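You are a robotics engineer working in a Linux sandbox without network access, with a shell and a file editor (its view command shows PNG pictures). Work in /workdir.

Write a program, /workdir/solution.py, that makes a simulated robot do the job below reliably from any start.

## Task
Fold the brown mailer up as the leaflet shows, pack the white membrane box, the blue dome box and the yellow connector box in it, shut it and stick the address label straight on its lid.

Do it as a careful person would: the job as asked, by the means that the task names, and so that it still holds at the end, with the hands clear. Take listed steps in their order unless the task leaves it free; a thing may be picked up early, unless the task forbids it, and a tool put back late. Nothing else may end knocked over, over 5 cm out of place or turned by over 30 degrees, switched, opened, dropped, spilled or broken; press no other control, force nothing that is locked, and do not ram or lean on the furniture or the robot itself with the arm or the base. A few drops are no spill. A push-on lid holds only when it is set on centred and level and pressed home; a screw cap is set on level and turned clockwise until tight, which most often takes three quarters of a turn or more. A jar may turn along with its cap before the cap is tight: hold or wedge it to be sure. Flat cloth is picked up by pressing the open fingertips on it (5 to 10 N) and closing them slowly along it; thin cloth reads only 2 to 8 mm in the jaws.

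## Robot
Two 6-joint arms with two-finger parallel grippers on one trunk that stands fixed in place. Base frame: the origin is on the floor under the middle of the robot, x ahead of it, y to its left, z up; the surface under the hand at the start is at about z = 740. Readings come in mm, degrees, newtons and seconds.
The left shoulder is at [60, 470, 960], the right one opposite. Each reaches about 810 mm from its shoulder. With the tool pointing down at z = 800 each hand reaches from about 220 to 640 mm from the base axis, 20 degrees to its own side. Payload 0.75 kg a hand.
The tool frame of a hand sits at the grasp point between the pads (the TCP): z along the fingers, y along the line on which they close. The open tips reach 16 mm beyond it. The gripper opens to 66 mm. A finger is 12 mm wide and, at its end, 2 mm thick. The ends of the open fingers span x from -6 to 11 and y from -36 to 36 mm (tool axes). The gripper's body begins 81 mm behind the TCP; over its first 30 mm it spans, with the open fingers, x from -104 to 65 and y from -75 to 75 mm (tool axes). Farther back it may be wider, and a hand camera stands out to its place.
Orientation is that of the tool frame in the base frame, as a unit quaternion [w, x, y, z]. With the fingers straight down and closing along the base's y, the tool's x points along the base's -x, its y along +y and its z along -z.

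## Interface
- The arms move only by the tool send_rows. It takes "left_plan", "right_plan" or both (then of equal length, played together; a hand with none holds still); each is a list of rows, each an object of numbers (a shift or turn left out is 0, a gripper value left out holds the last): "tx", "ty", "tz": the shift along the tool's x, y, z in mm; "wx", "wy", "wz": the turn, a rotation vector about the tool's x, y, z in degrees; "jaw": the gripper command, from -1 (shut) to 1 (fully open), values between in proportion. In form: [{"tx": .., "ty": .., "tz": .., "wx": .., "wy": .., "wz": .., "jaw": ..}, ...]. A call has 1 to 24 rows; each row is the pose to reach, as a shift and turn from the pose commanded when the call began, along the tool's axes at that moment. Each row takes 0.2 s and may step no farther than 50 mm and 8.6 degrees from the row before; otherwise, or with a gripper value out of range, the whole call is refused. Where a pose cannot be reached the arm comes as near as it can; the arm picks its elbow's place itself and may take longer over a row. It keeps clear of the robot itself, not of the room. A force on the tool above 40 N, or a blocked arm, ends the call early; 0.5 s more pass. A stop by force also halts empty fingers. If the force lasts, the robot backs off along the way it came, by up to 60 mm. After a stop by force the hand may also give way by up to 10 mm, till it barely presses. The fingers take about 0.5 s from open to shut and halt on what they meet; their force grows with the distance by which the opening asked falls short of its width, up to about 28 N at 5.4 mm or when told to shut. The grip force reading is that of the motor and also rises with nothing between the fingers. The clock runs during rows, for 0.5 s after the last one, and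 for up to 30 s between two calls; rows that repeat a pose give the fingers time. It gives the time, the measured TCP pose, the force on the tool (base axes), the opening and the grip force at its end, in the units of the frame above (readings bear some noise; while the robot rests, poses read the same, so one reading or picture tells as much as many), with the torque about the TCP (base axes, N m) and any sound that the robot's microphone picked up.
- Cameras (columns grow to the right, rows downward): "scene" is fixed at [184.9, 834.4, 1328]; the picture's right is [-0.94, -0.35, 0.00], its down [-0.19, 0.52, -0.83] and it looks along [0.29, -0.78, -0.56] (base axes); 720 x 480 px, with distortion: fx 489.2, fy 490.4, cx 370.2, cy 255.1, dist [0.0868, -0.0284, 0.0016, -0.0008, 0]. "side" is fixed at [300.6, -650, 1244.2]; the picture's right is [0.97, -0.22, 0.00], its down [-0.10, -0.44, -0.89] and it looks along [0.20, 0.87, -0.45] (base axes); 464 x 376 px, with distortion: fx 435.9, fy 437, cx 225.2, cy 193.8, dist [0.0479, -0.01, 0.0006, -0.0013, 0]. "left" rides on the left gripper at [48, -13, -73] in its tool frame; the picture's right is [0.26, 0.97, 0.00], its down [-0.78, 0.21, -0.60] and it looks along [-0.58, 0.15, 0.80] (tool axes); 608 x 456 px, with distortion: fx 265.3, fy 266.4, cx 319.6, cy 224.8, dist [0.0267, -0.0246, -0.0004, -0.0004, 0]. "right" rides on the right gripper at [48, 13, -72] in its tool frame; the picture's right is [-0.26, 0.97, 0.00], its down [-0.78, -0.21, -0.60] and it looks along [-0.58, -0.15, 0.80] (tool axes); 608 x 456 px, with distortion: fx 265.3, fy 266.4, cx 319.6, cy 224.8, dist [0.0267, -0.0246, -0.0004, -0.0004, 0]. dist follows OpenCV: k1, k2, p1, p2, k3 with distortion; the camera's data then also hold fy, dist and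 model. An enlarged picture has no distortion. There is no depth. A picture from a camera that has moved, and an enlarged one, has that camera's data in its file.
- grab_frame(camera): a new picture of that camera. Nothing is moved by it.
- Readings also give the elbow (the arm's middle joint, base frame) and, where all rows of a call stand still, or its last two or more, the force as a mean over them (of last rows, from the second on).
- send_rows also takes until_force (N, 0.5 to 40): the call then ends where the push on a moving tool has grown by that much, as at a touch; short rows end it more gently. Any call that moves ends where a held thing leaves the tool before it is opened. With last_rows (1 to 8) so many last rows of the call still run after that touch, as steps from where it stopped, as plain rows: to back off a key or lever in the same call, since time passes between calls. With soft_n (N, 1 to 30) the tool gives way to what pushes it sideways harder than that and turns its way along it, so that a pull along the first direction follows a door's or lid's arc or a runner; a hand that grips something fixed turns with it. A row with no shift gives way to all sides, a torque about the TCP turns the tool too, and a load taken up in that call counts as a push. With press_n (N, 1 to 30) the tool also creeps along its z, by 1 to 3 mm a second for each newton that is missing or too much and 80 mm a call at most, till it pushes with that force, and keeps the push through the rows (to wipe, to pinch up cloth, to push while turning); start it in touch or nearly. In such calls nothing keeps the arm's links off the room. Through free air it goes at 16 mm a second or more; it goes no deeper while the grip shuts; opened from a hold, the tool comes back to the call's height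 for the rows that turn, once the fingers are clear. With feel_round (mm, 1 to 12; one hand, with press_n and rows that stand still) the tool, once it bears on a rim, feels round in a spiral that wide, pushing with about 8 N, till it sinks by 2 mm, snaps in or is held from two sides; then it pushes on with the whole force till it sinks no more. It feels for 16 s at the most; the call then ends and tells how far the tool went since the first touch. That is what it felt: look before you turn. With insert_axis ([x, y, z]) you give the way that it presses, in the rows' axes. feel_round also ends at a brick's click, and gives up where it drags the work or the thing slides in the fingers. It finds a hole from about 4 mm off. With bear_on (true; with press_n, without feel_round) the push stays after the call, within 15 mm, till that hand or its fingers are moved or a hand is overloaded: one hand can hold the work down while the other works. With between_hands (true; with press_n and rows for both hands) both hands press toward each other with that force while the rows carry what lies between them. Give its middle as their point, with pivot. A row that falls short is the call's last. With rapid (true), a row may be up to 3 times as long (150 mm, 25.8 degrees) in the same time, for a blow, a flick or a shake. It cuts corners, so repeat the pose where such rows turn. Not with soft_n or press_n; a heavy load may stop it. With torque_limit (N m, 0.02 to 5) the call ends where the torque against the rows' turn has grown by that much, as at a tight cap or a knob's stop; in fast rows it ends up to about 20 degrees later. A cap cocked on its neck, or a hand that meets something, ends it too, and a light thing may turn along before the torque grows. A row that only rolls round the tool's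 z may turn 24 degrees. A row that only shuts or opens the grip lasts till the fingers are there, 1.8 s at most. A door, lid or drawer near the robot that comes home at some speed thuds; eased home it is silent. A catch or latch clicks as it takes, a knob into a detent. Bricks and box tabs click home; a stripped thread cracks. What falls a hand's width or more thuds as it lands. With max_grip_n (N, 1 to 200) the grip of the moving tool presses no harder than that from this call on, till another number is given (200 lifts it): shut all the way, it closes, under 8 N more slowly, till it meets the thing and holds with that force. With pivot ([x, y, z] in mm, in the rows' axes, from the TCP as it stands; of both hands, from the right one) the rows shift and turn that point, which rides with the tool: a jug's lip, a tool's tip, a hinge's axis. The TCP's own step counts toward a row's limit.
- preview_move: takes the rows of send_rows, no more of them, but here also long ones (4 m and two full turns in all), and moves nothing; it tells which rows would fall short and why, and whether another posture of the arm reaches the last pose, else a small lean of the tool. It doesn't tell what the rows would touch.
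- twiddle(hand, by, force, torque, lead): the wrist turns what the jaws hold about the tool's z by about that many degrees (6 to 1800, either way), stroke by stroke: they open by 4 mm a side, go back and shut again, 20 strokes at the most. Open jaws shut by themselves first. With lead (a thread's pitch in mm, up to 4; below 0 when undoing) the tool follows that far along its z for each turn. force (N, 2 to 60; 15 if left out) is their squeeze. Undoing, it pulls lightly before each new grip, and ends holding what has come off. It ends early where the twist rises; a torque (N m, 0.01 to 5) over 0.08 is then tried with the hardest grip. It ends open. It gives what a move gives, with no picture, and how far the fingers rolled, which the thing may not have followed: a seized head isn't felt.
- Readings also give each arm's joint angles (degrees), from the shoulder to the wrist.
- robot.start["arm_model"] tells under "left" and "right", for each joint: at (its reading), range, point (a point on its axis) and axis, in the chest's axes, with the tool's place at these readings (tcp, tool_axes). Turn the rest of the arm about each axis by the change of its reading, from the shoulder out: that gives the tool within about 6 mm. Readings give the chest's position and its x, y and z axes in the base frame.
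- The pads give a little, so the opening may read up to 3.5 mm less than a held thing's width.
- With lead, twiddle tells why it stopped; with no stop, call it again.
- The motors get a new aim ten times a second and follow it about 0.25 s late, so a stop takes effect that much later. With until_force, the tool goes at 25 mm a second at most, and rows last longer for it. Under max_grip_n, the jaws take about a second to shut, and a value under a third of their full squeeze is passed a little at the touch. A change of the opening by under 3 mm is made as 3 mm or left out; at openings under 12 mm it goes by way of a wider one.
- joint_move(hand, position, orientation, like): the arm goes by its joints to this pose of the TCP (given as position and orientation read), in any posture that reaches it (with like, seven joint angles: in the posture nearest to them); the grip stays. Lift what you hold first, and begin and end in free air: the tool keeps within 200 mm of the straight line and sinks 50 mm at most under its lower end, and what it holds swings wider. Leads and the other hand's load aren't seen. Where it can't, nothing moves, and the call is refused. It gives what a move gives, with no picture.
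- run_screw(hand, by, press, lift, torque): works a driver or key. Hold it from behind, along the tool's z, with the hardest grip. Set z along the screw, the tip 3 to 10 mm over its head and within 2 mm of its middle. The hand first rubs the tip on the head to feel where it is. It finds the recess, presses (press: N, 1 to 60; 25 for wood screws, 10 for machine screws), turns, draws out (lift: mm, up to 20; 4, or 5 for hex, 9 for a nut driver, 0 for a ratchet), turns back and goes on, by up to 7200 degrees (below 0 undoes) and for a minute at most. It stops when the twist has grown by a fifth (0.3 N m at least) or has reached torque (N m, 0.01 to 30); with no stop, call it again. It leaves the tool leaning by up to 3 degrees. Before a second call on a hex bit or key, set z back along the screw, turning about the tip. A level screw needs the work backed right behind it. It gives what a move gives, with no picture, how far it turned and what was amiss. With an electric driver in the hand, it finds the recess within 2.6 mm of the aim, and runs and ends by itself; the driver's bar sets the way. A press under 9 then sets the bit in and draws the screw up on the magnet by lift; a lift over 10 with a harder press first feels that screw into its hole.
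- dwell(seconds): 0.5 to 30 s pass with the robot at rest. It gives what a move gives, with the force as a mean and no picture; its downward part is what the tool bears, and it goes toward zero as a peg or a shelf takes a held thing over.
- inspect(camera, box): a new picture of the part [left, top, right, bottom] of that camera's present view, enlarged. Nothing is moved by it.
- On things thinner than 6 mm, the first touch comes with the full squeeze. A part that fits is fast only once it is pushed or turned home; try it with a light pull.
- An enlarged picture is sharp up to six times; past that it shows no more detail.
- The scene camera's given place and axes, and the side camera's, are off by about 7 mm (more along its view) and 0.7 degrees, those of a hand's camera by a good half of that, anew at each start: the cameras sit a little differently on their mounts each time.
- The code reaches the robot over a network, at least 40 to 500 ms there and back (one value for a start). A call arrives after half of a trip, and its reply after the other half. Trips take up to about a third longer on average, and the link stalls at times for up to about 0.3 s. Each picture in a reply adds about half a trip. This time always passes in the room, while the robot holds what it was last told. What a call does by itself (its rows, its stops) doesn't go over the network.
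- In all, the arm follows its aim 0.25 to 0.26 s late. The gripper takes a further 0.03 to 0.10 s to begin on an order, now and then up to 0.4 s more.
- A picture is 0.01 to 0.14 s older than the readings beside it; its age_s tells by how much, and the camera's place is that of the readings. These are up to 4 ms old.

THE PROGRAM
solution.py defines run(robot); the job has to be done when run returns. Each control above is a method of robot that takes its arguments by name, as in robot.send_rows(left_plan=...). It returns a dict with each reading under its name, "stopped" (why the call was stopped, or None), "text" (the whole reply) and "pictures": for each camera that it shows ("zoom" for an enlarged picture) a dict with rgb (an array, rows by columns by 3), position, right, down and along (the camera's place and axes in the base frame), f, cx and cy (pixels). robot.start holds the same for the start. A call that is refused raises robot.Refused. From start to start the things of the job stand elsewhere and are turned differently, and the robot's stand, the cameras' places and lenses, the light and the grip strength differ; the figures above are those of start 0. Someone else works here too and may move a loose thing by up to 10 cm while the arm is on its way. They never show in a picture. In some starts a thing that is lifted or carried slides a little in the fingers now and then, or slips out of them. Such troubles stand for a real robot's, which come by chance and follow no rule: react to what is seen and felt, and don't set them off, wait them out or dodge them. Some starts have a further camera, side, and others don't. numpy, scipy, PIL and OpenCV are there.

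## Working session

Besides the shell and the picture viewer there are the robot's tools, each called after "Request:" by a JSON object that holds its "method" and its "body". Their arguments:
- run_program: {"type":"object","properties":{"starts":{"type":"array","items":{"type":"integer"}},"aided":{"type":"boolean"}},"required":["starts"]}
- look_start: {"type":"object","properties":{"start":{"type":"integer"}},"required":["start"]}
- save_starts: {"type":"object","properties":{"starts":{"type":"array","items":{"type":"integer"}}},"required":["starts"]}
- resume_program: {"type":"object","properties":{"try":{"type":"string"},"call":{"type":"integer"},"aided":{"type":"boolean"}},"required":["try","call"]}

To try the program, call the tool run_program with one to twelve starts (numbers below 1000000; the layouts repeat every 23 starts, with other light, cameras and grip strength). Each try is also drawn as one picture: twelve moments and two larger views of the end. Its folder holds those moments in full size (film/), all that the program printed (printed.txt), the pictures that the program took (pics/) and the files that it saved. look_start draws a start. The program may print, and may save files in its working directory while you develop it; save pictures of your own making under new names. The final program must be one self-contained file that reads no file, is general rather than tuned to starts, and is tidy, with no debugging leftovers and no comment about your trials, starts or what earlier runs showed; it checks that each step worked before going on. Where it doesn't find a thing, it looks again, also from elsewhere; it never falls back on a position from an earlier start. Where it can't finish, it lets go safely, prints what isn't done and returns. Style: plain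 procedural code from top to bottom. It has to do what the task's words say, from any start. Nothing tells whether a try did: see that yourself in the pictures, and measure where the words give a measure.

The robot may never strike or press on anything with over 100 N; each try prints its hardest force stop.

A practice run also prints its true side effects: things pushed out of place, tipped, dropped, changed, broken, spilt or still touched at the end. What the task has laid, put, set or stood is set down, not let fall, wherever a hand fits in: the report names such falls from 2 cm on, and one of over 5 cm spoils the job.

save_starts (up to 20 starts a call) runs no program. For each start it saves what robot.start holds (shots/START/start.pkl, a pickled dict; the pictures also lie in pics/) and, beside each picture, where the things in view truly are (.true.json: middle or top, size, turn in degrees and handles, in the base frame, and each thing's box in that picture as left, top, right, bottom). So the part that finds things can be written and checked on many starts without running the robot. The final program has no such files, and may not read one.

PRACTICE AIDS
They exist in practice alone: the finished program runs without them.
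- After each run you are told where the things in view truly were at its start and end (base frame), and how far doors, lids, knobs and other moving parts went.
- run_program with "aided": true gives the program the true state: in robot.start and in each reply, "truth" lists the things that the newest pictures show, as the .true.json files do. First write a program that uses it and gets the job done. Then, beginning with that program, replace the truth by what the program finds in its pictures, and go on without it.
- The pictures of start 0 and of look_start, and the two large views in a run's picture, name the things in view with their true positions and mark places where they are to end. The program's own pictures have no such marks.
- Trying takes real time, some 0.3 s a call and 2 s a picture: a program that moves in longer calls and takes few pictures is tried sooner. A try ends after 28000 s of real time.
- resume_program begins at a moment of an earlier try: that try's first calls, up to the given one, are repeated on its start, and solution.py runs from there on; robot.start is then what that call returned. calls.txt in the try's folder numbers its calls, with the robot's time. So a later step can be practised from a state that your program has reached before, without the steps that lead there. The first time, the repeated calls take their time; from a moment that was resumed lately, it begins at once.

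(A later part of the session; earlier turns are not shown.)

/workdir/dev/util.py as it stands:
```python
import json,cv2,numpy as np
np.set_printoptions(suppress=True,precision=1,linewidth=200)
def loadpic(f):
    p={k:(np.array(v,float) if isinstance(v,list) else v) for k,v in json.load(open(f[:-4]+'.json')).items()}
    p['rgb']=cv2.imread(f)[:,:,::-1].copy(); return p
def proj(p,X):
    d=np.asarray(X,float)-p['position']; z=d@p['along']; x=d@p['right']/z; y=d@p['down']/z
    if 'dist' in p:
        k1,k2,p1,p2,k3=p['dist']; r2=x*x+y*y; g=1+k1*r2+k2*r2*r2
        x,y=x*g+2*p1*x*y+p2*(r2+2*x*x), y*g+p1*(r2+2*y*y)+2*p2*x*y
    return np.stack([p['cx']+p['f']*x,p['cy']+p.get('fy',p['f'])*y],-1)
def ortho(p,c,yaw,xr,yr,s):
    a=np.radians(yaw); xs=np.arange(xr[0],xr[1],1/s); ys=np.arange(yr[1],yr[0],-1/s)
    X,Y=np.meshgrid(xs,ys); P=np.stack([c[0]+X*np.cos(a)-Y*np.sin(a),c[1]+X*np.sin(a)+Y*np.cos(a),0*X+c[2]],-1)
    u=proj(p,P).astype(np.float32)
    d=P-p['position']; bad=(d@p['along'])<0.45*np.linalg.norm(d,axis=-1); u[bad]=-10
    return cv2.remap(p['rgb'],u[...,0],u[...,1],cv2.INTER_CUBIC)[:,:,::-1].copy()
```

```bash
cd /workdir; ls; ls dev
```

```text
dev
pics
runs
shots
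solution.py
start0
tmp
__pycache__
arm.py
boxmodel.py
d2.py
d3.py
d4.py
design.py
dry.py
dryr.py
e032.py
flatfit.py
geo.py
kin.py
lab.py
last.sh
out.txt
sheet.py
states.pkl
steps.py
truths.py
util.py
```

```bash
cd /workdir; cat solution.py; echo ------; cat dev/steps.py
```

```text
import sys
sys.path.insert(0,'/workdir/dev')
from steps import *
@safe
def run(robot):
    resume(robot,'063_start12'); S['M']=trueM(); ang=S['ang']=dict(TRAY)
    for h,g in (HANDS[::-1],HANDS):
        with quiet(): move(**{h:A(h,(130,0,170),(.2,0,1),(1,0,0)),g:A(g,(70,-30,150),(.3,-.3,1),(1,0,0))})
        press(g,A(g,(50,-8,3),(.45,-.3,1),(1,0,0)),16); S['M']=trueM()
        wing(h)
        if h=='right': unhold(g)
    S['M']=trueM(); K=lambda *a:tuckgrip(h,*a)
    move(left=up(tip(h),70)); swing(left=K(0,0,75),jaws={h:30}); move(left=K(0,0),speed=100); play({h:[K(0,0)]*3},jaws={h:0})
    for part in (((-10,20),(-20,45)),((-35,75),(-45,100)),((-52,120),)): ang['lid'],ang['tuck']=part[-1]; move(left=[K(*a) for a in part],turn=40,speed=60,push={h:V(0,2,0)})
    dwell(4); look(150); ang.update(lid=-30,tuck=70)
    move(left=[K(-42,95),K(-30,70)],push={h:[0,0,0]}); move(left=K(-30,70,14),jaws={h:30},speed=15); move(left=K(-30,70,80)); unhold(g); look(150)
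------
from lab import *
def lift(h,x,y,az,r,flip,lean,top=42,N=10,Pz=20,Fi=1):
    d=min(62-r,14); x-=d*cs(az); y-=d*sn(az); w=d+r+4
    A=lambda z,t,w:Q(x,y,z+5*abs(sn(lean)),az,t,w,flip,lean)
    for k in range(3):
        S['quiet']=1
        move(**{h:[A(70,-3,w),A(12,-3,w)]},jaws={h:w},kw={'max_grip_n':N})
        move(**{h:A(2,-3,w)},speed=25)
        play({h:[A(2,-3,w)]*2},push={h:[0,0,-Pz]})
        play({h:[A(2,-3,w-3)]*2},jaws={h:r-12},push={h:V(-Fi*cs(az),-Fi*sn(az),-Pz)})
        S['quiet']=0
        move(**{h:[A(2+2*sn(t),t,d*cs(t)+np.sqrt(r*r-(d*sn(t))**2)) for t in (top/3,top*2/3,top)]},turn=30)
        ok=S['r'][h+'_gripper_width']>r-6 or 'right_grip_force' not in S['r']
        play({h:[A(4,top,w-8),A(9,top,w-8)]},jaws={h:66},push={h:[0,0,0]})
        move(**{h:[A(35,top,66),A(80,0,66)]})
        S['M']=trueM()
        if ok: break
def hold(h,x,y,tilt=45,az=0,H=15,w=50):
    s=SIDE[h]; L=lambda z:P(s*x,y,z,90+s*(90-az),tilt,90+s*(90-az))
    move(**{h:[L(70),L(12)]},jaws={h:w})
    move(**{h:L(5)},speed=20); S['goal'][h]=tip(h); move(**{h:tip(h)},push={h:[0,0,-H]})
    S['M']=trueM()
def unhold(h):
    T=S['goal'][h]; play({h:[pose([0,0,z],np.eye(3))@T for z in (2,8)]},push={h:[0,0,0]})
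    move(**{h:pose([0,0,70],np.eye(3))@T})
class quiet:
    def __enter__(s): S['quiet']=1
    def __exit__(s,*a): S['quiet']=0
from boxmodel import frames
def G(h,panel,ang,x,y,d,flip=-1,off=0,M=None):
    return (S['M'] if M is None else M)@frames(ang)[panel]@at(h,(x,y,off),(cs(d),sn(d),0),(0,0,flip))
def A(h,p,body,jaw,side=0): return S['M']@at(h,p,body,jaw,side)
def up(T,z): return pose([0,0,z],np.eye(3))@T
def back(T,d): return T@pose([0,0,-d],np.eye(3))
def press(h,T,H=14,w=0):
    with quiet():
        move(**{h:[up(T,70),up(T,8)]},jaws={h:w},kw={'max_grip_n':200})
        move(**{h:T},speed=20); S['goal'][h]=tip(h)
    move(**{h:tip(h)},push={h:[0,0,-H]})
def look(w=200,z=30):
    for c in ('scene','side'):
        if c in S['cams']: zoom(c,W(0,20,z),w)
    a=angles()
    if a: log('   seen',a)
def shift(name,x,y,yaw,h='left'):
    t=thing(name); c=t['centre']; s=(t['yaw']+90)%180-90; T=pose([c[0],c[1],744],down(s)); U=pose([x,y,744.5],down(yaw))
    with quiet():
        move(**{h:[up(T,70),up(T,25)]},jaws={h:66},kw={'max_grip_n':15}); move(**{h:T},speed=50)
    play({h:[T]*5},jaws={h:t['size'][1]-12})
    move(**{h:[up(T,50),up(U,50),up(U,10),U]},speed=150)
    with quiet():
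        play({h:[U]*2},jaws={h:66}); move(**{h:up(U,90)})
def ear(h,wall,a,t=0,e0=0):
    s=1 if wall=='back' else -1; n=h+' '+wall+' ear'; U=lambda p,k=0:A(h,p,(.9-.55*k,-.35*k,1) if s>0 else (.46-.16*k,-.25*k,1),(-1,0,0))
    def E(e):
        F=frames({wall:a,'right '+wall+' ear':e})['right '+wall+' ear']
        return U((F@[122,s*(59+min(e,100)*.12),-7,1])[:3],min(e/80,1)),1.3*V(*(F[:3,2]*[SIDE[h],1,1]))
    y=s*(62+37*cs(a)+44*sn(-e0))
    with quiet():
        move(**{h:[U((150,y,75)),U((150,y,14)),U((124,y,12))]},jaws={h:0},speed=120)
        move(**{h:[E(e)[0] for e in (0,20,40,60)]},push={h:E(60)[1]},speed=60)
    move(**{h:[E(e)[0] for e in (80,100,120,141)]},push={h:E(130)[1]},speed=60); S['ang'][n]=75
    if t: dwell(t)
    move(**{h:[E(115)[0],up(E(100)[0],45)]},push={h:[0,0,0]})
def fork(h,O,N,y=-8,lean=-.2):
    d=np.subtract(O,N); w=np.hypot(*d)
    return A(h,((O[0]+N[0])/2,y,(O[1]+N[1])/2),(-d[1]/w,lean,d[0]/w),(d[0],0,d[1])),w

def I(h,a,b,c,s,off=0):
    return S['M']@frames({h+' outer':a,h+' top':b,h+' inner':c})[h+' inner']@at(h,(149+s,-8,off),(1,-.2,0),(0,0,-1))
def flap(h,top=97):
    ang=S['ang']; T=A(h,(203,-8,4),(.2,-.2,1),(1,0,0),33)
    with quiet():
        move(**{h:[up(T,60),T]},jaws={h:66},kw={'max_grip_n':200})
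    move(**{h:I(h,0,0,82,10)},jaws={h:0},speed=18)
    move(**{h:[I(h,a,0,c,12) for a,c in ((20,65),(45,42),(70,18),(86,0))]},speed=50,push={h:V(-1.5*SIDE[h],0,0)}); ang[h+' outer']=86; ang[h+' inner']=0
    with quiet():
        move(**{h:I(h,76,0,0,12,-34)},jaws={h:50},push={h:[0,0,0]},speed=60)
        move(**{h:I(h,76,0,0,-9.5,-34)},speed=50)
        move(**{h:[I(h,76,0,0,-9.5,-10),I(h,80,0,0,-9.5)]},jaws={h:14},speed=40,push={h:V(-SIDE[h],0,0)})
    play({h:[I(h,80,0,0,-9.5)]*3},jaws={h:0})
    move(**{h:[I(h,a,b,0,s-6.8) for a,b,s in ((72,15,-3),(60,30,-2),(40,56,0))]},speed=50,push={h:V(2*SIDE[h],0,-2)})
    move(**{h:[I(h,a,b,0,s-6.8) for a,b,s in ((25,74,1),(12,88,2),(4,top,3))]},speed=50,push={h:V(0,0,-3)}); dwell(3)
    move(**{h:[I(h,a,b,0,-4) for a,b in ((30,68),(55,42),(86,12))]},speed=70,push={h:V(-1.5*SIDE[h],0,0)}); dwell(2)
    with quiet():
        move(**{h:[I(h,70,22,0,-4),I(h,48,40,0,-4)]},push={h:[0,0,0]},speed=80); ang.update({h+' outer':48,h+' top':40})
        move(**{h:I(h,48,40,0,2,3)},jaws={h:40},speed=20)
    move(**{h:I(h,48,40,0,70,3)})
def roll(h):
    T,w=fork(h,(148,52),(138,55),0,0)
    move(**{h:[up(T,55),T]},jaws={h:w},speed=100)
    for O,N,k in (((146,36),(102,54),0),((118,40),(72,59),0),((96,38),(58,54),.2),((96,35),(63,46),.6),((96,33),(70,38),1),((96,33),(77,35),1)):
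        T,w=fork(h,O,N,-8*k,-.2*k); move(**{h:T},jaws={h:w},push={h:V(-SIDE[h],0,0)},speed=30,turn=25)
def seat(h):
    Z=lambda z,w=10:fork(h,(95,z),(95-w,z))[0]
    move(**{h:Z(19,27)},jaws={h:27},speed=25)
    play({h:[Z(20,22),Z(22,17),Z(24,13),Z(25),Z(26)]},jaws={h:9},push={h:[0,0,0]})
    play({h:[Z(26)]*3},jaws={h:0})
    play({h:[Z(z) for z in (26,24,22)]},jaws={h:0},push={h:[0,0,-22]})
    play({h:[Z(z) for z in (20,18,16)]},jaws={h:0},push={h:[0,0,-25]})
    T=tip(h); play({h:[T]*2},jaws={h:0},push={h:[0,0,0]}); move(**{h:T},jaws={h:40})
def nudge(h):
    U=lambda p:A(h,p,(.2,-.2,1),(1,0,0))
    K=lambda a,r,o=7:U((65,48.5+r*cs(a)+o*sn(a),1.5+r*sn(a)-o*cs(a)))
    with quiet():
        move(**{h:[U((130,0,215)),U((120,150,215)),U((65,150,200)),K(58,168)]},jaws={h:0})
    move(**{h:[K(a,172) for a in (65,75,85,94)]},speed=120)
    K=lambda a,r,o=7:U((60,-48.5-r*cs(a)-o*sn(a),1.5+r*sn(a)-o*cs(a)))
    with quiet():
        move(**{h:[U((65,70,215)),U((110,-60,200)),U((80,-95,90)),K(55,38)]})
    move(**{h:[K(a,38) for a in (70,85,96)]},speed=50)
    move(**{h:[K(65,40),U((70,-85,110)),U((140,-40,125))]})
TRAY={'front':89,'back':89,**{h+' '+n:90 for h in HANDS for n in ('outer','top','inner','front ear','back ear')}}
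def wing(h,top=162):
    def E(e):
        F=frames({'back':89,'right wing':e})['right wing']
        return A(h,(F@[110,160,-7,1])[:3],(.2,.1-.65*min(e/140,1),1),(1,0,0)),1.5*V(*(F[:3,2]*[SIDE[h],1,1]))
    with quiet():
        move(**{h:[up(E(-25)[0],45),E(-25)[0]]},jaws={h:0},speed=120)
    for es in ((0,20,40),(60,80,100),(120,140),(top,)): move(**{h:[E(e)[0] for e in es]},push={h:E(es[-1])[1]},speed=50); S['ang'][h+' wing']=es[-1]
    dwell(5); S['ang'][h+' wing']=92
    move(**{h:[E(130)[0],E(100)[0],up(E(85)[0],40)]},push={h:[0,0,0]},speed=80)
def tuckgrip(h,l,t,s=8,off=0,x=35):
    return S['M']@frames({'back':89,'lid':l,'tuck':t})['tuck']@at(h,(x,191+s,off),(.35,1,0),(0,0,-1))
```

```bash
cd /workdir; cat dev/kin.py; echo ------; cat dev/arm.py; echo -----; cat dev/lab.py
```

```text
import numpy as np
from scipy.spatial.transform import Rotation as Rot
SHOULDER={'left':np.array([60.,470,960]),'right':np.array([60.,-470,960])}
SIDE={'left':-1,'right':1}
def rot(axis,deg):
    axis={'x':[1,0,0],'y':[0,1,0],'z':[0,0,1]}[axis] if isinstance(axis,str) else axis
    return Rot.from_rotvec(np.radians(deg)*np.asarray(axis,float)/np.linalg.norm(axis)).as_matrix()
def rv(R): return Rot.from_matrix(R).as_rotvec(degrees=True)
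def unrv(v): return Rot.from_rotvec(v,degrees=True).as_matrix()
def pose(p,R):
    T=np.eye(4);T[:3,:3]=R;T[:3,3]=p;return T
TOOL0=rot('y',90)
UP=np.hypot(59.55,300); UA=np.degrees(np.arctan2(59.55,300))
def fk(h,q):
    s=SIDE[h]; R=rot('z',s*q[0])@rot('y',q[1]); p=SHOULDER[h]+R@[59.55,0,300]
    R=R@rot('y',q[2]-90); p=p+R@[300,0,0]
    R=R@rot('x',s*q[3])@rot('y',q[4])@rot('x',s*q[5])
    return pose(p+R@[199.8,0,0],R@TOOL0)
def ik(h,T,near=None):
    s=SIDE[h]; w=T[:3,3]-199.8*T[:3,2]-SHOULDER[h]
    a=np.degrees(np.arctan2(w[1],w[0])); d=min(np.linalg.norm(w),UP+300-1e-6)
    lean=np.degrees(np.arctan2(np.hypot(w[0],w[1]),w[2]))
    q1=lean-np.degrees(np.arccos((UP*UP+d*d-9e4)/(2*UP*d)))-UA
    q2=180-np.degrees(np.arccos((UP*UP+9e4-d*d)/(600*UP)))+UA
    W=(rot('z',a)@rot('y',q1+q2-90)).T@T[:3,:3]@TOOL0.T
    e=Rot.from_matrix(W).as_euler('XYX',degrees=True)
    q=np.array([s*a,q1,q2,s*e[0],e[1],s*e[2]])
    if near is not None:
        for i in (3,5): q[i]=near[i]+(q[i]-near[i]+180)%360-180
    return q
def read(r,h):
    o=r[h+'_orientation']; return pose(r[h+'_position'],Rot.from_quat([*o[1:],o[0]]).as_matrix())
def joints(r,h): return np.delete(np.array(r[h+'_joint angles']),2)
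def down(spin=0,tilt=0,az=0):
    "fingers down, turned by spin about the vertical, then leant so that they point toward az"
    return rot([np.sin(np.radians(az)),-np.cos(np.radians(az)),0],tilt)@rot('z',spin)@rot('y',180)
def quat(R):
    q=Rot.from_matrix(R).as_quat(); return [float(v) for v in (q[3],*q[:3])]
def mix(A,B,f):
    return pose(A[:3,3]+f*(B[:3,3]-A[:3,3]),A[:3,:3]@unrv(f*rv(A[:3,:3].T@B[:3,:3])))
def row(C,T,jaw=None):
    D=np.linalg.inv(C)@T
    r=dict(zip(('tx','ty','tz','wx','wy','wz'),map(float,[*D[:3,3],*rv(D[:3,:3])])))
    if jaw is not None: r['jaw']=float(jaw)
    return r
def unit(v): return np.asarray(v,float)/np.linalg.norm(v)
def at(h,p,body,jaw,side=0):
    "mailer-frame pose, written for the right hand and mirrored for the left"
    z=-unit(body); y=unit(jaw-z*(z@jaw)); T=pose(np.array(p,float)-side*y,np.c_[np.cross(y,z),y,z])
    return T if h=='right' else np.diag([-1,1,1,1])@T@np.diag([1,-1,1,1])
def cs(a): return np.cos(np.radians(a))
def sn(a): return np.sin(np.radians(a))
def sph(az,tilt): return np.array([cs(az)*sn(tilt),sn(az)*sn(tilt),cs(tilt)])
------
import re
from kin import *
HANDS=('left','right')
TIP=pose([4,0,16.5],np.eye(3)); UNTIP=np.linalg.inv(TIP)
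DRAG=np.array([.12,.75,.52,.25,.3,.15])
S={'off':{h:np.zeros(6) for h in HANDS},'cmd':{},'goal':{},'way':{h:np.zeros(6) for h in HANDS},'bias':{h:np.zeros(6) for h in HANDS},'sounds':[],'push':{h:np.zeros(3) for h in HANDS}}
STIFF=np.array([43,265,227,78,37,10.4])
def sag(q):
    u,f=np.sin(np.radians(q[1]+UA)),np.sin(np.radians(q[1]+q[2]))
    return np.array([0,.75*u+.55*f,.6*f,0,0,0])
def lever(h,q):
    p=(fk(h,q)@TIP)[:3,3]
    return np.array([(fk(h,q+d)@TIP)[:3,3]-p for d in np.eye(6)*.01])/np.radians(10)
def tip(h):
    q=joints(S['r'],h); F=fk(h,q)
    T=fk(h,q+S['off'][h]); T[:3,3]+=np.array(S['r'][h+'_position'])-F[:3,3]
    return T@TIP
def jump(h,T):
    C=fk(h,ik(h,T@UNTIP)-S['off'][h]-sag(ik(h,T@UNTIP)))
    S['r']=S['robot'].joint_move(hand=h,position=list(C[:3,3]),orientation=quat(C[:3,:3]))
    S['cmd'][h]=C; S['goal'][h]=T
def span(A,B,speed,turn):
    return max(np.linalg.norm(B[:3,3]-A[:3,3])/speed,np.linalg.norm(rv(A[:3,:3].T@B[:3,:3]))/turn)
def play(paths,jaws={},push={},**kw):
    n=max(len(p) for p in paths.values()); cmds={}
    for h,path in paths.items():
        path=path+[path[-1]]*(n-len(path)); q=joints(S['r'],h); cmds[h]=[]; way=S['way'][h]
        F0=S['push'][h]; F1=S['push'][h]=np.array(push.get(h,F0),float)
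        for k,T in enumerate(path):
            qn=ik(h,T@UNTIP,q)-S['off'][h]
            way=np.clip(way+(qn-q)/.12,-1,1); q=qn
            cmds[h].append(fk(h,q-sag(q)+DRAG*way+np.degrees(lever(h,q)@(F0+(F1-F0)*(k+1)/n)/STIFF)))
        S['way'][h]=way; S['goal'][h]=path[-1]
    was={h:S['r'][h+'_gripper_width'] for h in HANDS}
    for i in range(0,n,24):
        plans={}; far=False
        for h in cmds:
            part=cmds[h][i:i+24]
            plans[h+'_plan']=[row(S['cmd'][h],C,np.interp(i+k+1,[0,n],[was[h],jaws[h]])/33-1 if h in jaws else None) for k,C in enumerate(part)]
            far|=max(span(A,B,49,8.5) for A,B in zip([S['cmd'][h]]+part,part))>1
            S['cmd'][h]=part[-1]
        S['r']=S['robot'].send_rows(**plans,**kw,**({'rapid':True} if far else {}))
        S['moved']=list(cmds); hook()
        if S['r']['stopped'] and 'held thing' in S['r']['stopped']:
            k=int(re.search(r'row (\d+)',S['r']['stopped']).group(1))
            for h in HANDS: q=joints(S['r'],h); S['cmd'][h]=fk(h,q-sag(q))
            return play({**{h:[S['goal'][h]] for h in HANDS},**{h:p[min(i+k-1,len(p)-1):] for h,p in paths.items()}},jaws,push)
        if S['r']['stopped'] or any('out of reach' in k for k in S['r']): raise RuntimeError('stop')
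def hook(): pass
def move(speed=200,turn=60,jaws={},push={},kw={},**goals):
    goals={h:[S['goal'][h]]+(list(g) if isinstance(g,list) else [g]) for h,g in goals.items()}
    times={h:np.cumsum([0]+[span(A,B,speed,turn)+1e-6 for A,B in zip(g,g[1:])]) for h,g in goals.items()}
    n=int(np.ceil(max(t[-1] for t in times.values())/.2)); paths={}
    for h,g in goals.items():
        at=np.interp(np.arange(1,n+1)/n*times[h][-1],times[h],np.arange(len(g)))
        paths[h]=[mix(g[min(int(a),len(g)-2)],g[min(int(a),len(g)-2)+1],a-min(int(a),len(g)-2)) for a in at]
    play(paths,jaws,push,**kw)
def swing(jaws={},**goals):
    ends={h:(ik(h,S['goal'][h]@UNTIP,joints(S['r'],h)),ik(h,T@UNTIP)) for h,T in goals.items()}
    move(**{h:[fk(h,a+(b-a)*f)@TIP for f in np.linspace(0,1,13)[1:]] for h,(a,b) in ends.items()},jaws=jaws,speed=250,turn=100)
-----
import arm,pickle,time
from arm import *
from util import proj
np.set_printoptions(suppress=True,precision=1,linewidth=220,floatmode='fixed')
OUT=open('out.txt','w'); KEEP=open('states.pkl','wb')
def log(*a): print(*a,file=OUT,flush=True)
def thing(n): 
    for t in S['r']['truth']:
        if t['name']==n: return t
def trueM():
    m=thing('brown mailer'); return pose([*m['centre'][:2],740],rot('z',m['yaw']))
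def angles():
    A={''.join(w[0] for w in t['name'].split()[2:]):t['now'] for t in S['r']['truth'] if 'now' in t}; old=S.setdefault('seen',{})
    new={k:v for k,v in A.items() if abs(v-old.get(k,0))>1.2}; old.update(new)
    return ' '.join(sorted('%s=%.0f'%kv for kv in new.items()))
def lowtip(h,T=None):
    T=tip(h) if T is None else T; y=T[:3,1]; w=S['r'][h+'_gripper_width']/2
    return T[:3,3]-np.sign(y[2])*y*w*(abs(y[2])>.2)
def state(tag=''):
    import traceback
    r=S['r']; m=thing('brown mailer'); I=np.linalg.inv(S['M']); ln=[f.lineno for f in traceback.extract_stack() if 'solution' in f.filename]
    extra=[f'{k}: {str(v)[:90]}' for k,v in r.items() if not k.startswith(('left_','right_','chest','left joints','right joints','stops so')) and k not in('t','text','pictures','truth','arm_model') and v]
    f=lambda v:','.join('%.0f'%x for x in v)
    ms=m and f([*m['centre'],m['yaw'],m['tilt']])
    if not S.get('quiet') or extra: log('%.1f'%r['t'],ln[-1] if ln else '',tag,*[f"{h[0]}{','.join(S.get('fmt','%.0f')%x for x in (I@[*lowtip(h),1])[:3])} e{f((I@tip(h))[:3,3]-(I@S['goal'][h])[:3,3])} w{r[h+'_gripper_width']:.0f}/{r.get(h+'_grip_force',0):.0f} F{f(r.get(h+'_contact_force',[0])[-1:])}" for h in S.get('moved',HANDS)],ms if ms!=S.get('ms') else '',angles(),*extra)
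    if not S.get('quiet'): S['ms']=ms
    pickle.dump((r['t'],{k:v for k,v in S.items() if k not in('robot','r','cams')}),KEEP); KEEP.flush()
def zoom(cam,X,w):
    p=S['cams'][cam]; u=proj(p,X); H,W=p['rgb'].shape[:2]; k=w*p['f']/np.linalg.norm(X-p['position'])
    r=S['robot'].inspect(camera=cam,box=[max(0,int(u[0]-k)),max(0,int(u[1]-k*H/W)),min(W,int(u[0]+k)),min(H,int(u[1]+k*H/W))])
    S['r']['truth']=r['truth']
def W(x,y,z): return (S['M']@[x,y,z,1])[:3]
def P(x,y,z,spin=0,tilt=0,az=0,fy=0):
    R=S['M'][:3,:3]@down(spin,tilt,az); return pose(W(x,y,z)-fy*R[:,1],R)
OFFS={12:{'left':[0.23,-0.21,0.01,-0.18,0.48,3.49],'right':[1.44,0.20,-0.29,-2.36,-1.22,-2.68]}}
def begin(robot,s):
    S['robot']=robot;S['r']=robot.start;S['cams']=pickle.load(open(f'/workdir/shots/{s}/start.pkl','rb'))['pictures']
    S['off']={h:np.array(v) for h,v in OFFS[s].items()}; S['M']=trueM()
    for h in HANDS: jump(h,tip(h))
    arm.hook=state
def V(x,y,z): return S['M'][:3,:3]@[x,y,z]
def cs(a): return np.cos(np.radians(a))
def sn(a): return np.sin(np.radians(a))
def Q(x,y,z,az,tilt,w=66,flip=1,lean=0):
    "jaws in the plane of the lean; place of the lower finger's inner tip edge"
    R=S['M'][:3,:3]@down(az+90*flip,tilt,az)@rot('y',-lean); return pose(W(x,y,z)-flip*w/2*R[:,1],R)
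def dwell(t):
    S['r']=S['robot'].dwell(seconds=t); state('dwell')
def hzoom(h,box=(100,120,540,450)):
    S['robot'].inspect(camera=h,box=list(box))
def resume(robot,run):
    S['robot']=robot;S['r']=robot.start;S['cams']=pickle.load(open(f'/workdir/shots/{run.split("start")[1]}/start.pkl','rb'))['pictures']
    f=open(f'/workdir/runs/{run}/states.pkl','rb'); A=[]
    while f.peek(1): A.append(pickle.load(f))
    t,st=min(A,key=lambda a:abs(a[0]-robot.start['t'])); S.update(st); S['quiet']=0; log('resumed',t,robot.start['t']); arm.hook=state
def safe(f):
    def run(robot):
        try: f(robot)
        except Exception as e:
            import traceback; log('EXC',traceback.format_exc().split('\n')[-4:][0] if not isinstance(e,RuntimeError) else '',repr(e)[:300])
    return run
```

```bash
cd /workdir; cat dev/boxmodel.py; echo -----; cat dev/geo.py; echo -----; cat dev/dry.py; echo ----; cat dev/dryr.py; echo ----; cat dev/last.sh; echo; cat dev/util.py
```

```text
from kin import *
def mirror(P): return [(-x,y) for x,y in P[::-1]]
def both(P): return P+mirror(P)
PANELS={'base':(None,None,None,both([(93.2,-48.5),(93.2,48.5)])),
 'front':('base',(0,-48.5),(-1,0),both([(89.8,-97.5),(89.8,-48.5)])),
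 'back':('base',(0,48.5),(1,0),both([(89.8,48.5),(89.8,97.5)])),
 'lid':('back',(0,97.5),(1,0),both([(82,97.5),(82,191)])),
 'tuck':('lid',(0,191),(1,0),both([(77,191),(77,211),(76,217),(72,225),(64,231),(57,232.6)]))}
for n,(par,x,P) in {'front ear':('front',89.8,[(89.8,-95.5),(108.5,-94.5),(133.5,-79.5),(133.5,-55.5),(130,-51),(89.8,-51)]),
 'back ear':('back',89.8,[(89.8,51),(130,51),(133.5,55.5),(133.5,78.5),(108.5,94),(89.8,95)]),
 'wing':('lid',82,[(82,100),(88,101),(94,104),(103,112),(113,126),(121,139.5),(121,169.5),(82,183.5)]),
 'outer':('base',93.2,[(93.2,-49.7),(142.2,-49.7),(142.2,49.7),(93.2,49.7)]),
 'top':('outer',142.2,[(142.2,-45.7),(149,-45.7),(149,45.7),(142.2,45.7)]),
 'inner':('top',149,[(149,-45.7),(195,-42.7),(195,42.7),(149,45.7)])}.items():
    for h,s in SIDE.items():
        PANELS[h+' '+n]=(par if par in PANELS else h+' '+par,(s*x,0),(0,-s),P if s>0 else mirror(P))
def frames(ang):
    F={'base':pose([0,0,1.5],np.eye(3))}
    for n,(par,p,a,_) in PANELS.items():
        if par:
            R=rot([*a,0],ang.get(n,0)); p=np.array([*p,0.]); F[n]=F[par]@pose(p-R@p,R)
    return F
-----
"offline clearance model"
from kin import *
from scipy.spatial import ConvexHull
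import itertools
def box(x,y,z): return np.array(list(itertools.product(x,y,z)),float)
def hull(V,step=8):
    H=ConvexHull(V); pts=[]
    for s in H.simplices:
        a,b,c=V[s]; n=int(max(np.linalg.norm(a-b),np.linalg.norm(a-c),np.linalg.norm(b-c))/step)+1
        pts+=[a+(b-a)*i/n+(c-a)*j/n for i in range(n+1) for j in range(n+1-i)]
    pts=np.array(pts); _,i=np.unique(np.round(pts/step*1.3),axis=0,return_index=True)
    return dict(V=V,eq=np.unique(H.equations.round(5),axis=0),pts=np.r_[V,pts[i]],tri=H.simplices)
FING={s:hull(np.r_[box((-1,9),(0,2*s),(16.5,)),box((-20,29),(3*s,27*s),(-50,)),box((-18,18),(5*s,27*s),(-72,))],5) for s in (1,-1)}
BODY={'rail':hull(np.r_[box((-25,20),(-75,75),(-72,-96)),box((35,),(-20,20),(-92,-96))]),'motor':hull(box((-38,18),(-17,17),(-96,-132))),
 'd405':hull(np.r_[box((-105,),(-23,23),(-95,)),box((-114,),(-23,23),(-117,)),box((-70,),(-23,23),(-135,)),box((-40,),(-15,15),(-112,-132))]),'wrist':hull(box((-32,28),(-30,30),(-132,-222)),12)}
CAM={h:hull(box((47,67),(s*3,s*23),(-72,-94))) for h,s in SIDE.items()}
FORE=hull(box((0,320),(-32,32),(-22,22)),20)
def parts(h,q,w):
    T=fk(h,q); P={k:(v,T) for k,v in BODY.items()}; P['cam']=(CAM[h],T)
    for s in (1,-1): P['f%+d'%s]=(FING[s],T@pose([0,s*w/2,0],np.eye(3)))
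    R=rot('z',SIDE[h]*q[0])@rot('y',q[1]); P['fore']=(FORE,pose(SHOULDER[h]+R@[59.55,0,300],R@rot('y',q[2]-90)))
    return P
def d1(a,b):
    D=np.linalg.inv(b[1])@a[1]; p=a[0]['pts']@D[:3,:3].T+D[:3,3]; e=b[0]['eq']
    return (p@e[:,:3].T+e[:,3]).max(1).min()
def gap(A,B):
    best=(1e9,'','')
    for n,a in A.items():
        ca=a[1][:3,:3]@a[0]['V'].mean(0)+a[1][:3,3]; ra=np.linalg.norm(a[0]['V']-a[0]['V'].mean(0),axis=1).max()
        for m,b in B.items():
            cb=b[1][:3,:3]@b[0]['V'].mean(0)+b[1][:3,3]; rb=np.linalg.norm(b[0]['V']-b[0]['V'].mean(0),axis=1).max()
            if np.linalg.norm(ca-cb)-ra-rb>min(best[0],60): continue
            d=d1(a,b) if rb>300 else min(d1(a,b),d1(b,a))
            if d<best[0]: best=(d,n,m)
    return best
PLAT={'platform':(hull(box((-300,170),(-600,600),(795,833)),400),np.eye(4))}
TABLE={'table':(hull(box((200,900),(-600,600),(700,740)),400),np.eye(4))}
def report(qs,ws,extra={}):
    P={h:parts(h,qs[h],ws[h]) for h in qs}; out=[]
    if len(P)==2: out.append(('hands',*gap(P['left'],P['right'])))
    for h in P:
        out.append((h,*gap(P[h],PLAT))); out.append((h,*gap({k:v for k,v in P[h].items() if k[0:2] not in('f+','f-')},{**TABLE,**extra})))
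        q=qs[h]; out.append((h,min(70-q[1],q[2]-11,175-abs(q[3]),126-q[4],abs(q[4]),175-abs(q[5]))*2,'joint',str(q.round())))
    return out
from boxmodel import PANELS,frames
CARD={n:hull(np.array([(x,y,z) for x,y in v[3] for z in (-1.5,1.5)]),10) for n,v in PANELS.items()}
def card(M,ang): return {n:(CARD[n],M@F) for n,F in frames(ang).items()}
-----
"dry run of solution.py on a perfect robot: clearances and limits only"
import sys,os,pickle
sys.path[:0]=['/workdir/dev','/workdir']; os.chdir('/workdir/tmp')
from geo import *
import truths
s=int(sys.argv[1])
SEEN=set()
class Fake:
    def __init__(self):
        self.start=pickle.load(open(f'/workdir/shots/{s}/start.pkl','rb')); self.start['truth']=list(truths.truth(s).values())
        self.q={h:joints(self.start,h) for h in SIDE}; self.c={h:fk(h,self.q[h]) for h in SIDE}; self.w={h:66 for h in SIDE}; self.t=0;self.n=0
    def rep(self):
        r={'t':self.t,'truth':self.start['truth'],'stopped':None,'text':''}
        for h in SIDE:
            r[h+'_joint angles']=list(np.insert(self.q[h],2,0)); r[h+'_position']=fk(h,self.q[h])[:3,3]; r[h+'_gripper_width']=self.w[h]
        return r
    def check(self,W):
        import traceback
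        ln=[f.lineno for f in traceback.extract_stack() if 'solution' in f.filename]
        bad=[f'{w[0]} {w[2]}-{w[3]} {w[1]:.0f}' for w in W.values() if w[1]<(30 if w[2]=="joint" else 8)]
        bad=[b for b in bad if b not in SEEN]; SEEN.update(bad)
        if bad: print('line',ln,*bad,sep=' | ')
    def joint_move(self,hand,position,orientation,**k):
        self.c[hand]=read({'h_position':position,'h_orientation':orientation},'h'); self.q[hand]=ik(hand,self.c[hand]); self.t+=2; return self.rep()
    def send_rows(self,**k):
        import arm
        H=[h for h in SIDE if h+'_plan' in k]; c0=dict(self.c); W={}; n=len(k[H[0]+'_plan'])
        for i in range(n):
            for h in H:
                r=k[h+'_plan'][i]; self.c[h]=c0[h]@pose([r['tx'],r['ty'],r['tz']],unrv([r['wx'],r['wy'],r['wz']]))
                q=ik(h,self.c[h],self.q[h]); q=q+arm.sag(q)-np.degrees(arm.lever(h,q)@arm.S['push'][h]/arm.STIFF); self.q[h]=np.clip(self.q[h],q-arm.DRAG,q+arm.DRAG)
                if 'jaw' in r: self.w[h]=33*(r['jaw']+1)
            if (n-1-i)%2==0:
              for j,w in enumerate(report({h:self.q[h]+arm.S['off'][h] for h in SIDE},self.w,card(arm.S['M'],arm.S.get('ang',{})))):
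                if j not in W or w[1]<W[j][1]: W[j]=w
        self.check(W); self.t+=.2*n+.6; return self.rep()
    def inspect(self,**k): return self.rep()
    def grab_frame(self,**k): return self.rep()
    def dwell(self,seconds): self.t+=seconds; return self.rep()
import solution
f=Fake(); solution.run(f); print('time',round(f.t))
----
"dry run from a resume point: dryr.py run call"
import sys,pickle,re
run,call=sys.argv[1:3]; sys.argv[1]=run.split('start')[1]
src=open('/workdir/dev/dry.py').read().split('import solution')[0]; exec(src)
t=[float(l.split()[1]) for l in open(f'/workdir/runs/{run}/calls.txt') if l.split()[0]==call][0]
f=open(f'/workdir/runs/{run}/states.pkl','rb'); A=[]
while f.peek(1): A.append(pickle.load(f))
st=min(A,key=lambda a:abs(a[0]-t))[1]
F=Fake(); F.t=t
for h in SIDE: F.c[h]=st['cmd'][h]; F.q[h]=ik(h,F.c[h])
for th in F.start['truth']:
    if th['name']=='brown mailer': th['centre']=list(st['M'][:3,3]); th['yaw']=rv(st['M'][:3,:3])[2]
F.start={**F.start,**F.rep()}
import solution
solution.run(F); print('time',round(F.t)); print(*[l for l in open('out.txt') if 'EXC' in l])
----
d=$(ls -d /workdir/runs/*/ | tail -1); cd $d; awk 'NR==FNR{if($4!="inspect"&&$4!="grab_frame")c[$2]=$1;next}{if($1 in c)$1="#"c[$1];print}' calls.txt out.txt | tail -n ${1:-100} | cut -c1-220
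f=$(ls pics/*.png 2>/dev/null| grep -v 000_ | tail -${4:-12}); [ -n "$f" ] && python3 /workdir/dev/sheet.py /workdir/tmp/a.png ${2:-3} ${3:-450} $f

import json,cv2,numpy as np
np.set_printoptions(suppress=True,precision=1,linewidth=200)
def loadpic(f):
    p={k:(np.array(v,float) if isinstance(v,list) else v) for k,v in json.load(open(f[:-4]+'.json')).items()}
    p['rgb']=cv2.imread(f)[:,:,::-1].copy(); return p
def proj(p,X):
    d=np.asarray(X,float)-p['position']; z=d@p['along']; x=d@p['right']/z; y=d@p['down']/z
    if 'dist' in p:
        k1,k2,p1,p2,k3=p['dist']; r2=x*x+y*y; g=1+k1*r2+k2*r2*r2
        x,y=x*g+2*p1*x*y+p2*(r2+2*x*x), y*g+p1*(r2+2*y*y)+2*p2*x*y
    return np.stack([p['cx']+p['f']*x,p['cy']+p.get('fy',p['f'])*y],-1)
def ortho(p,c,yaw,xr,yr,s):
    a=np.radians(yaw); xs=np.arange(xr[0],xr[1],1/s); ys=np.arange(yr[1],yr[0],-1/s)
    X,Y=np.meshgrid(xs,ys); P=np.stack([c[0]+X*np.cos(a)-Y*np.sin(a),c[1]+X*np.sin(a)+Y*np.cos(a),0*X+c[2]],-1)
    u=proj(p,P).astype(np.float32)
    d=P-p['position']; bad=(d@p['along'])<0.45*np.linalg.norm(d,axis=-1); u[bad]=-10
    return cv2.remap(p['rgb'],u[...,0],u[...,1],cv2.INTER_CUBIC)[:,:,::-1].copy()
```

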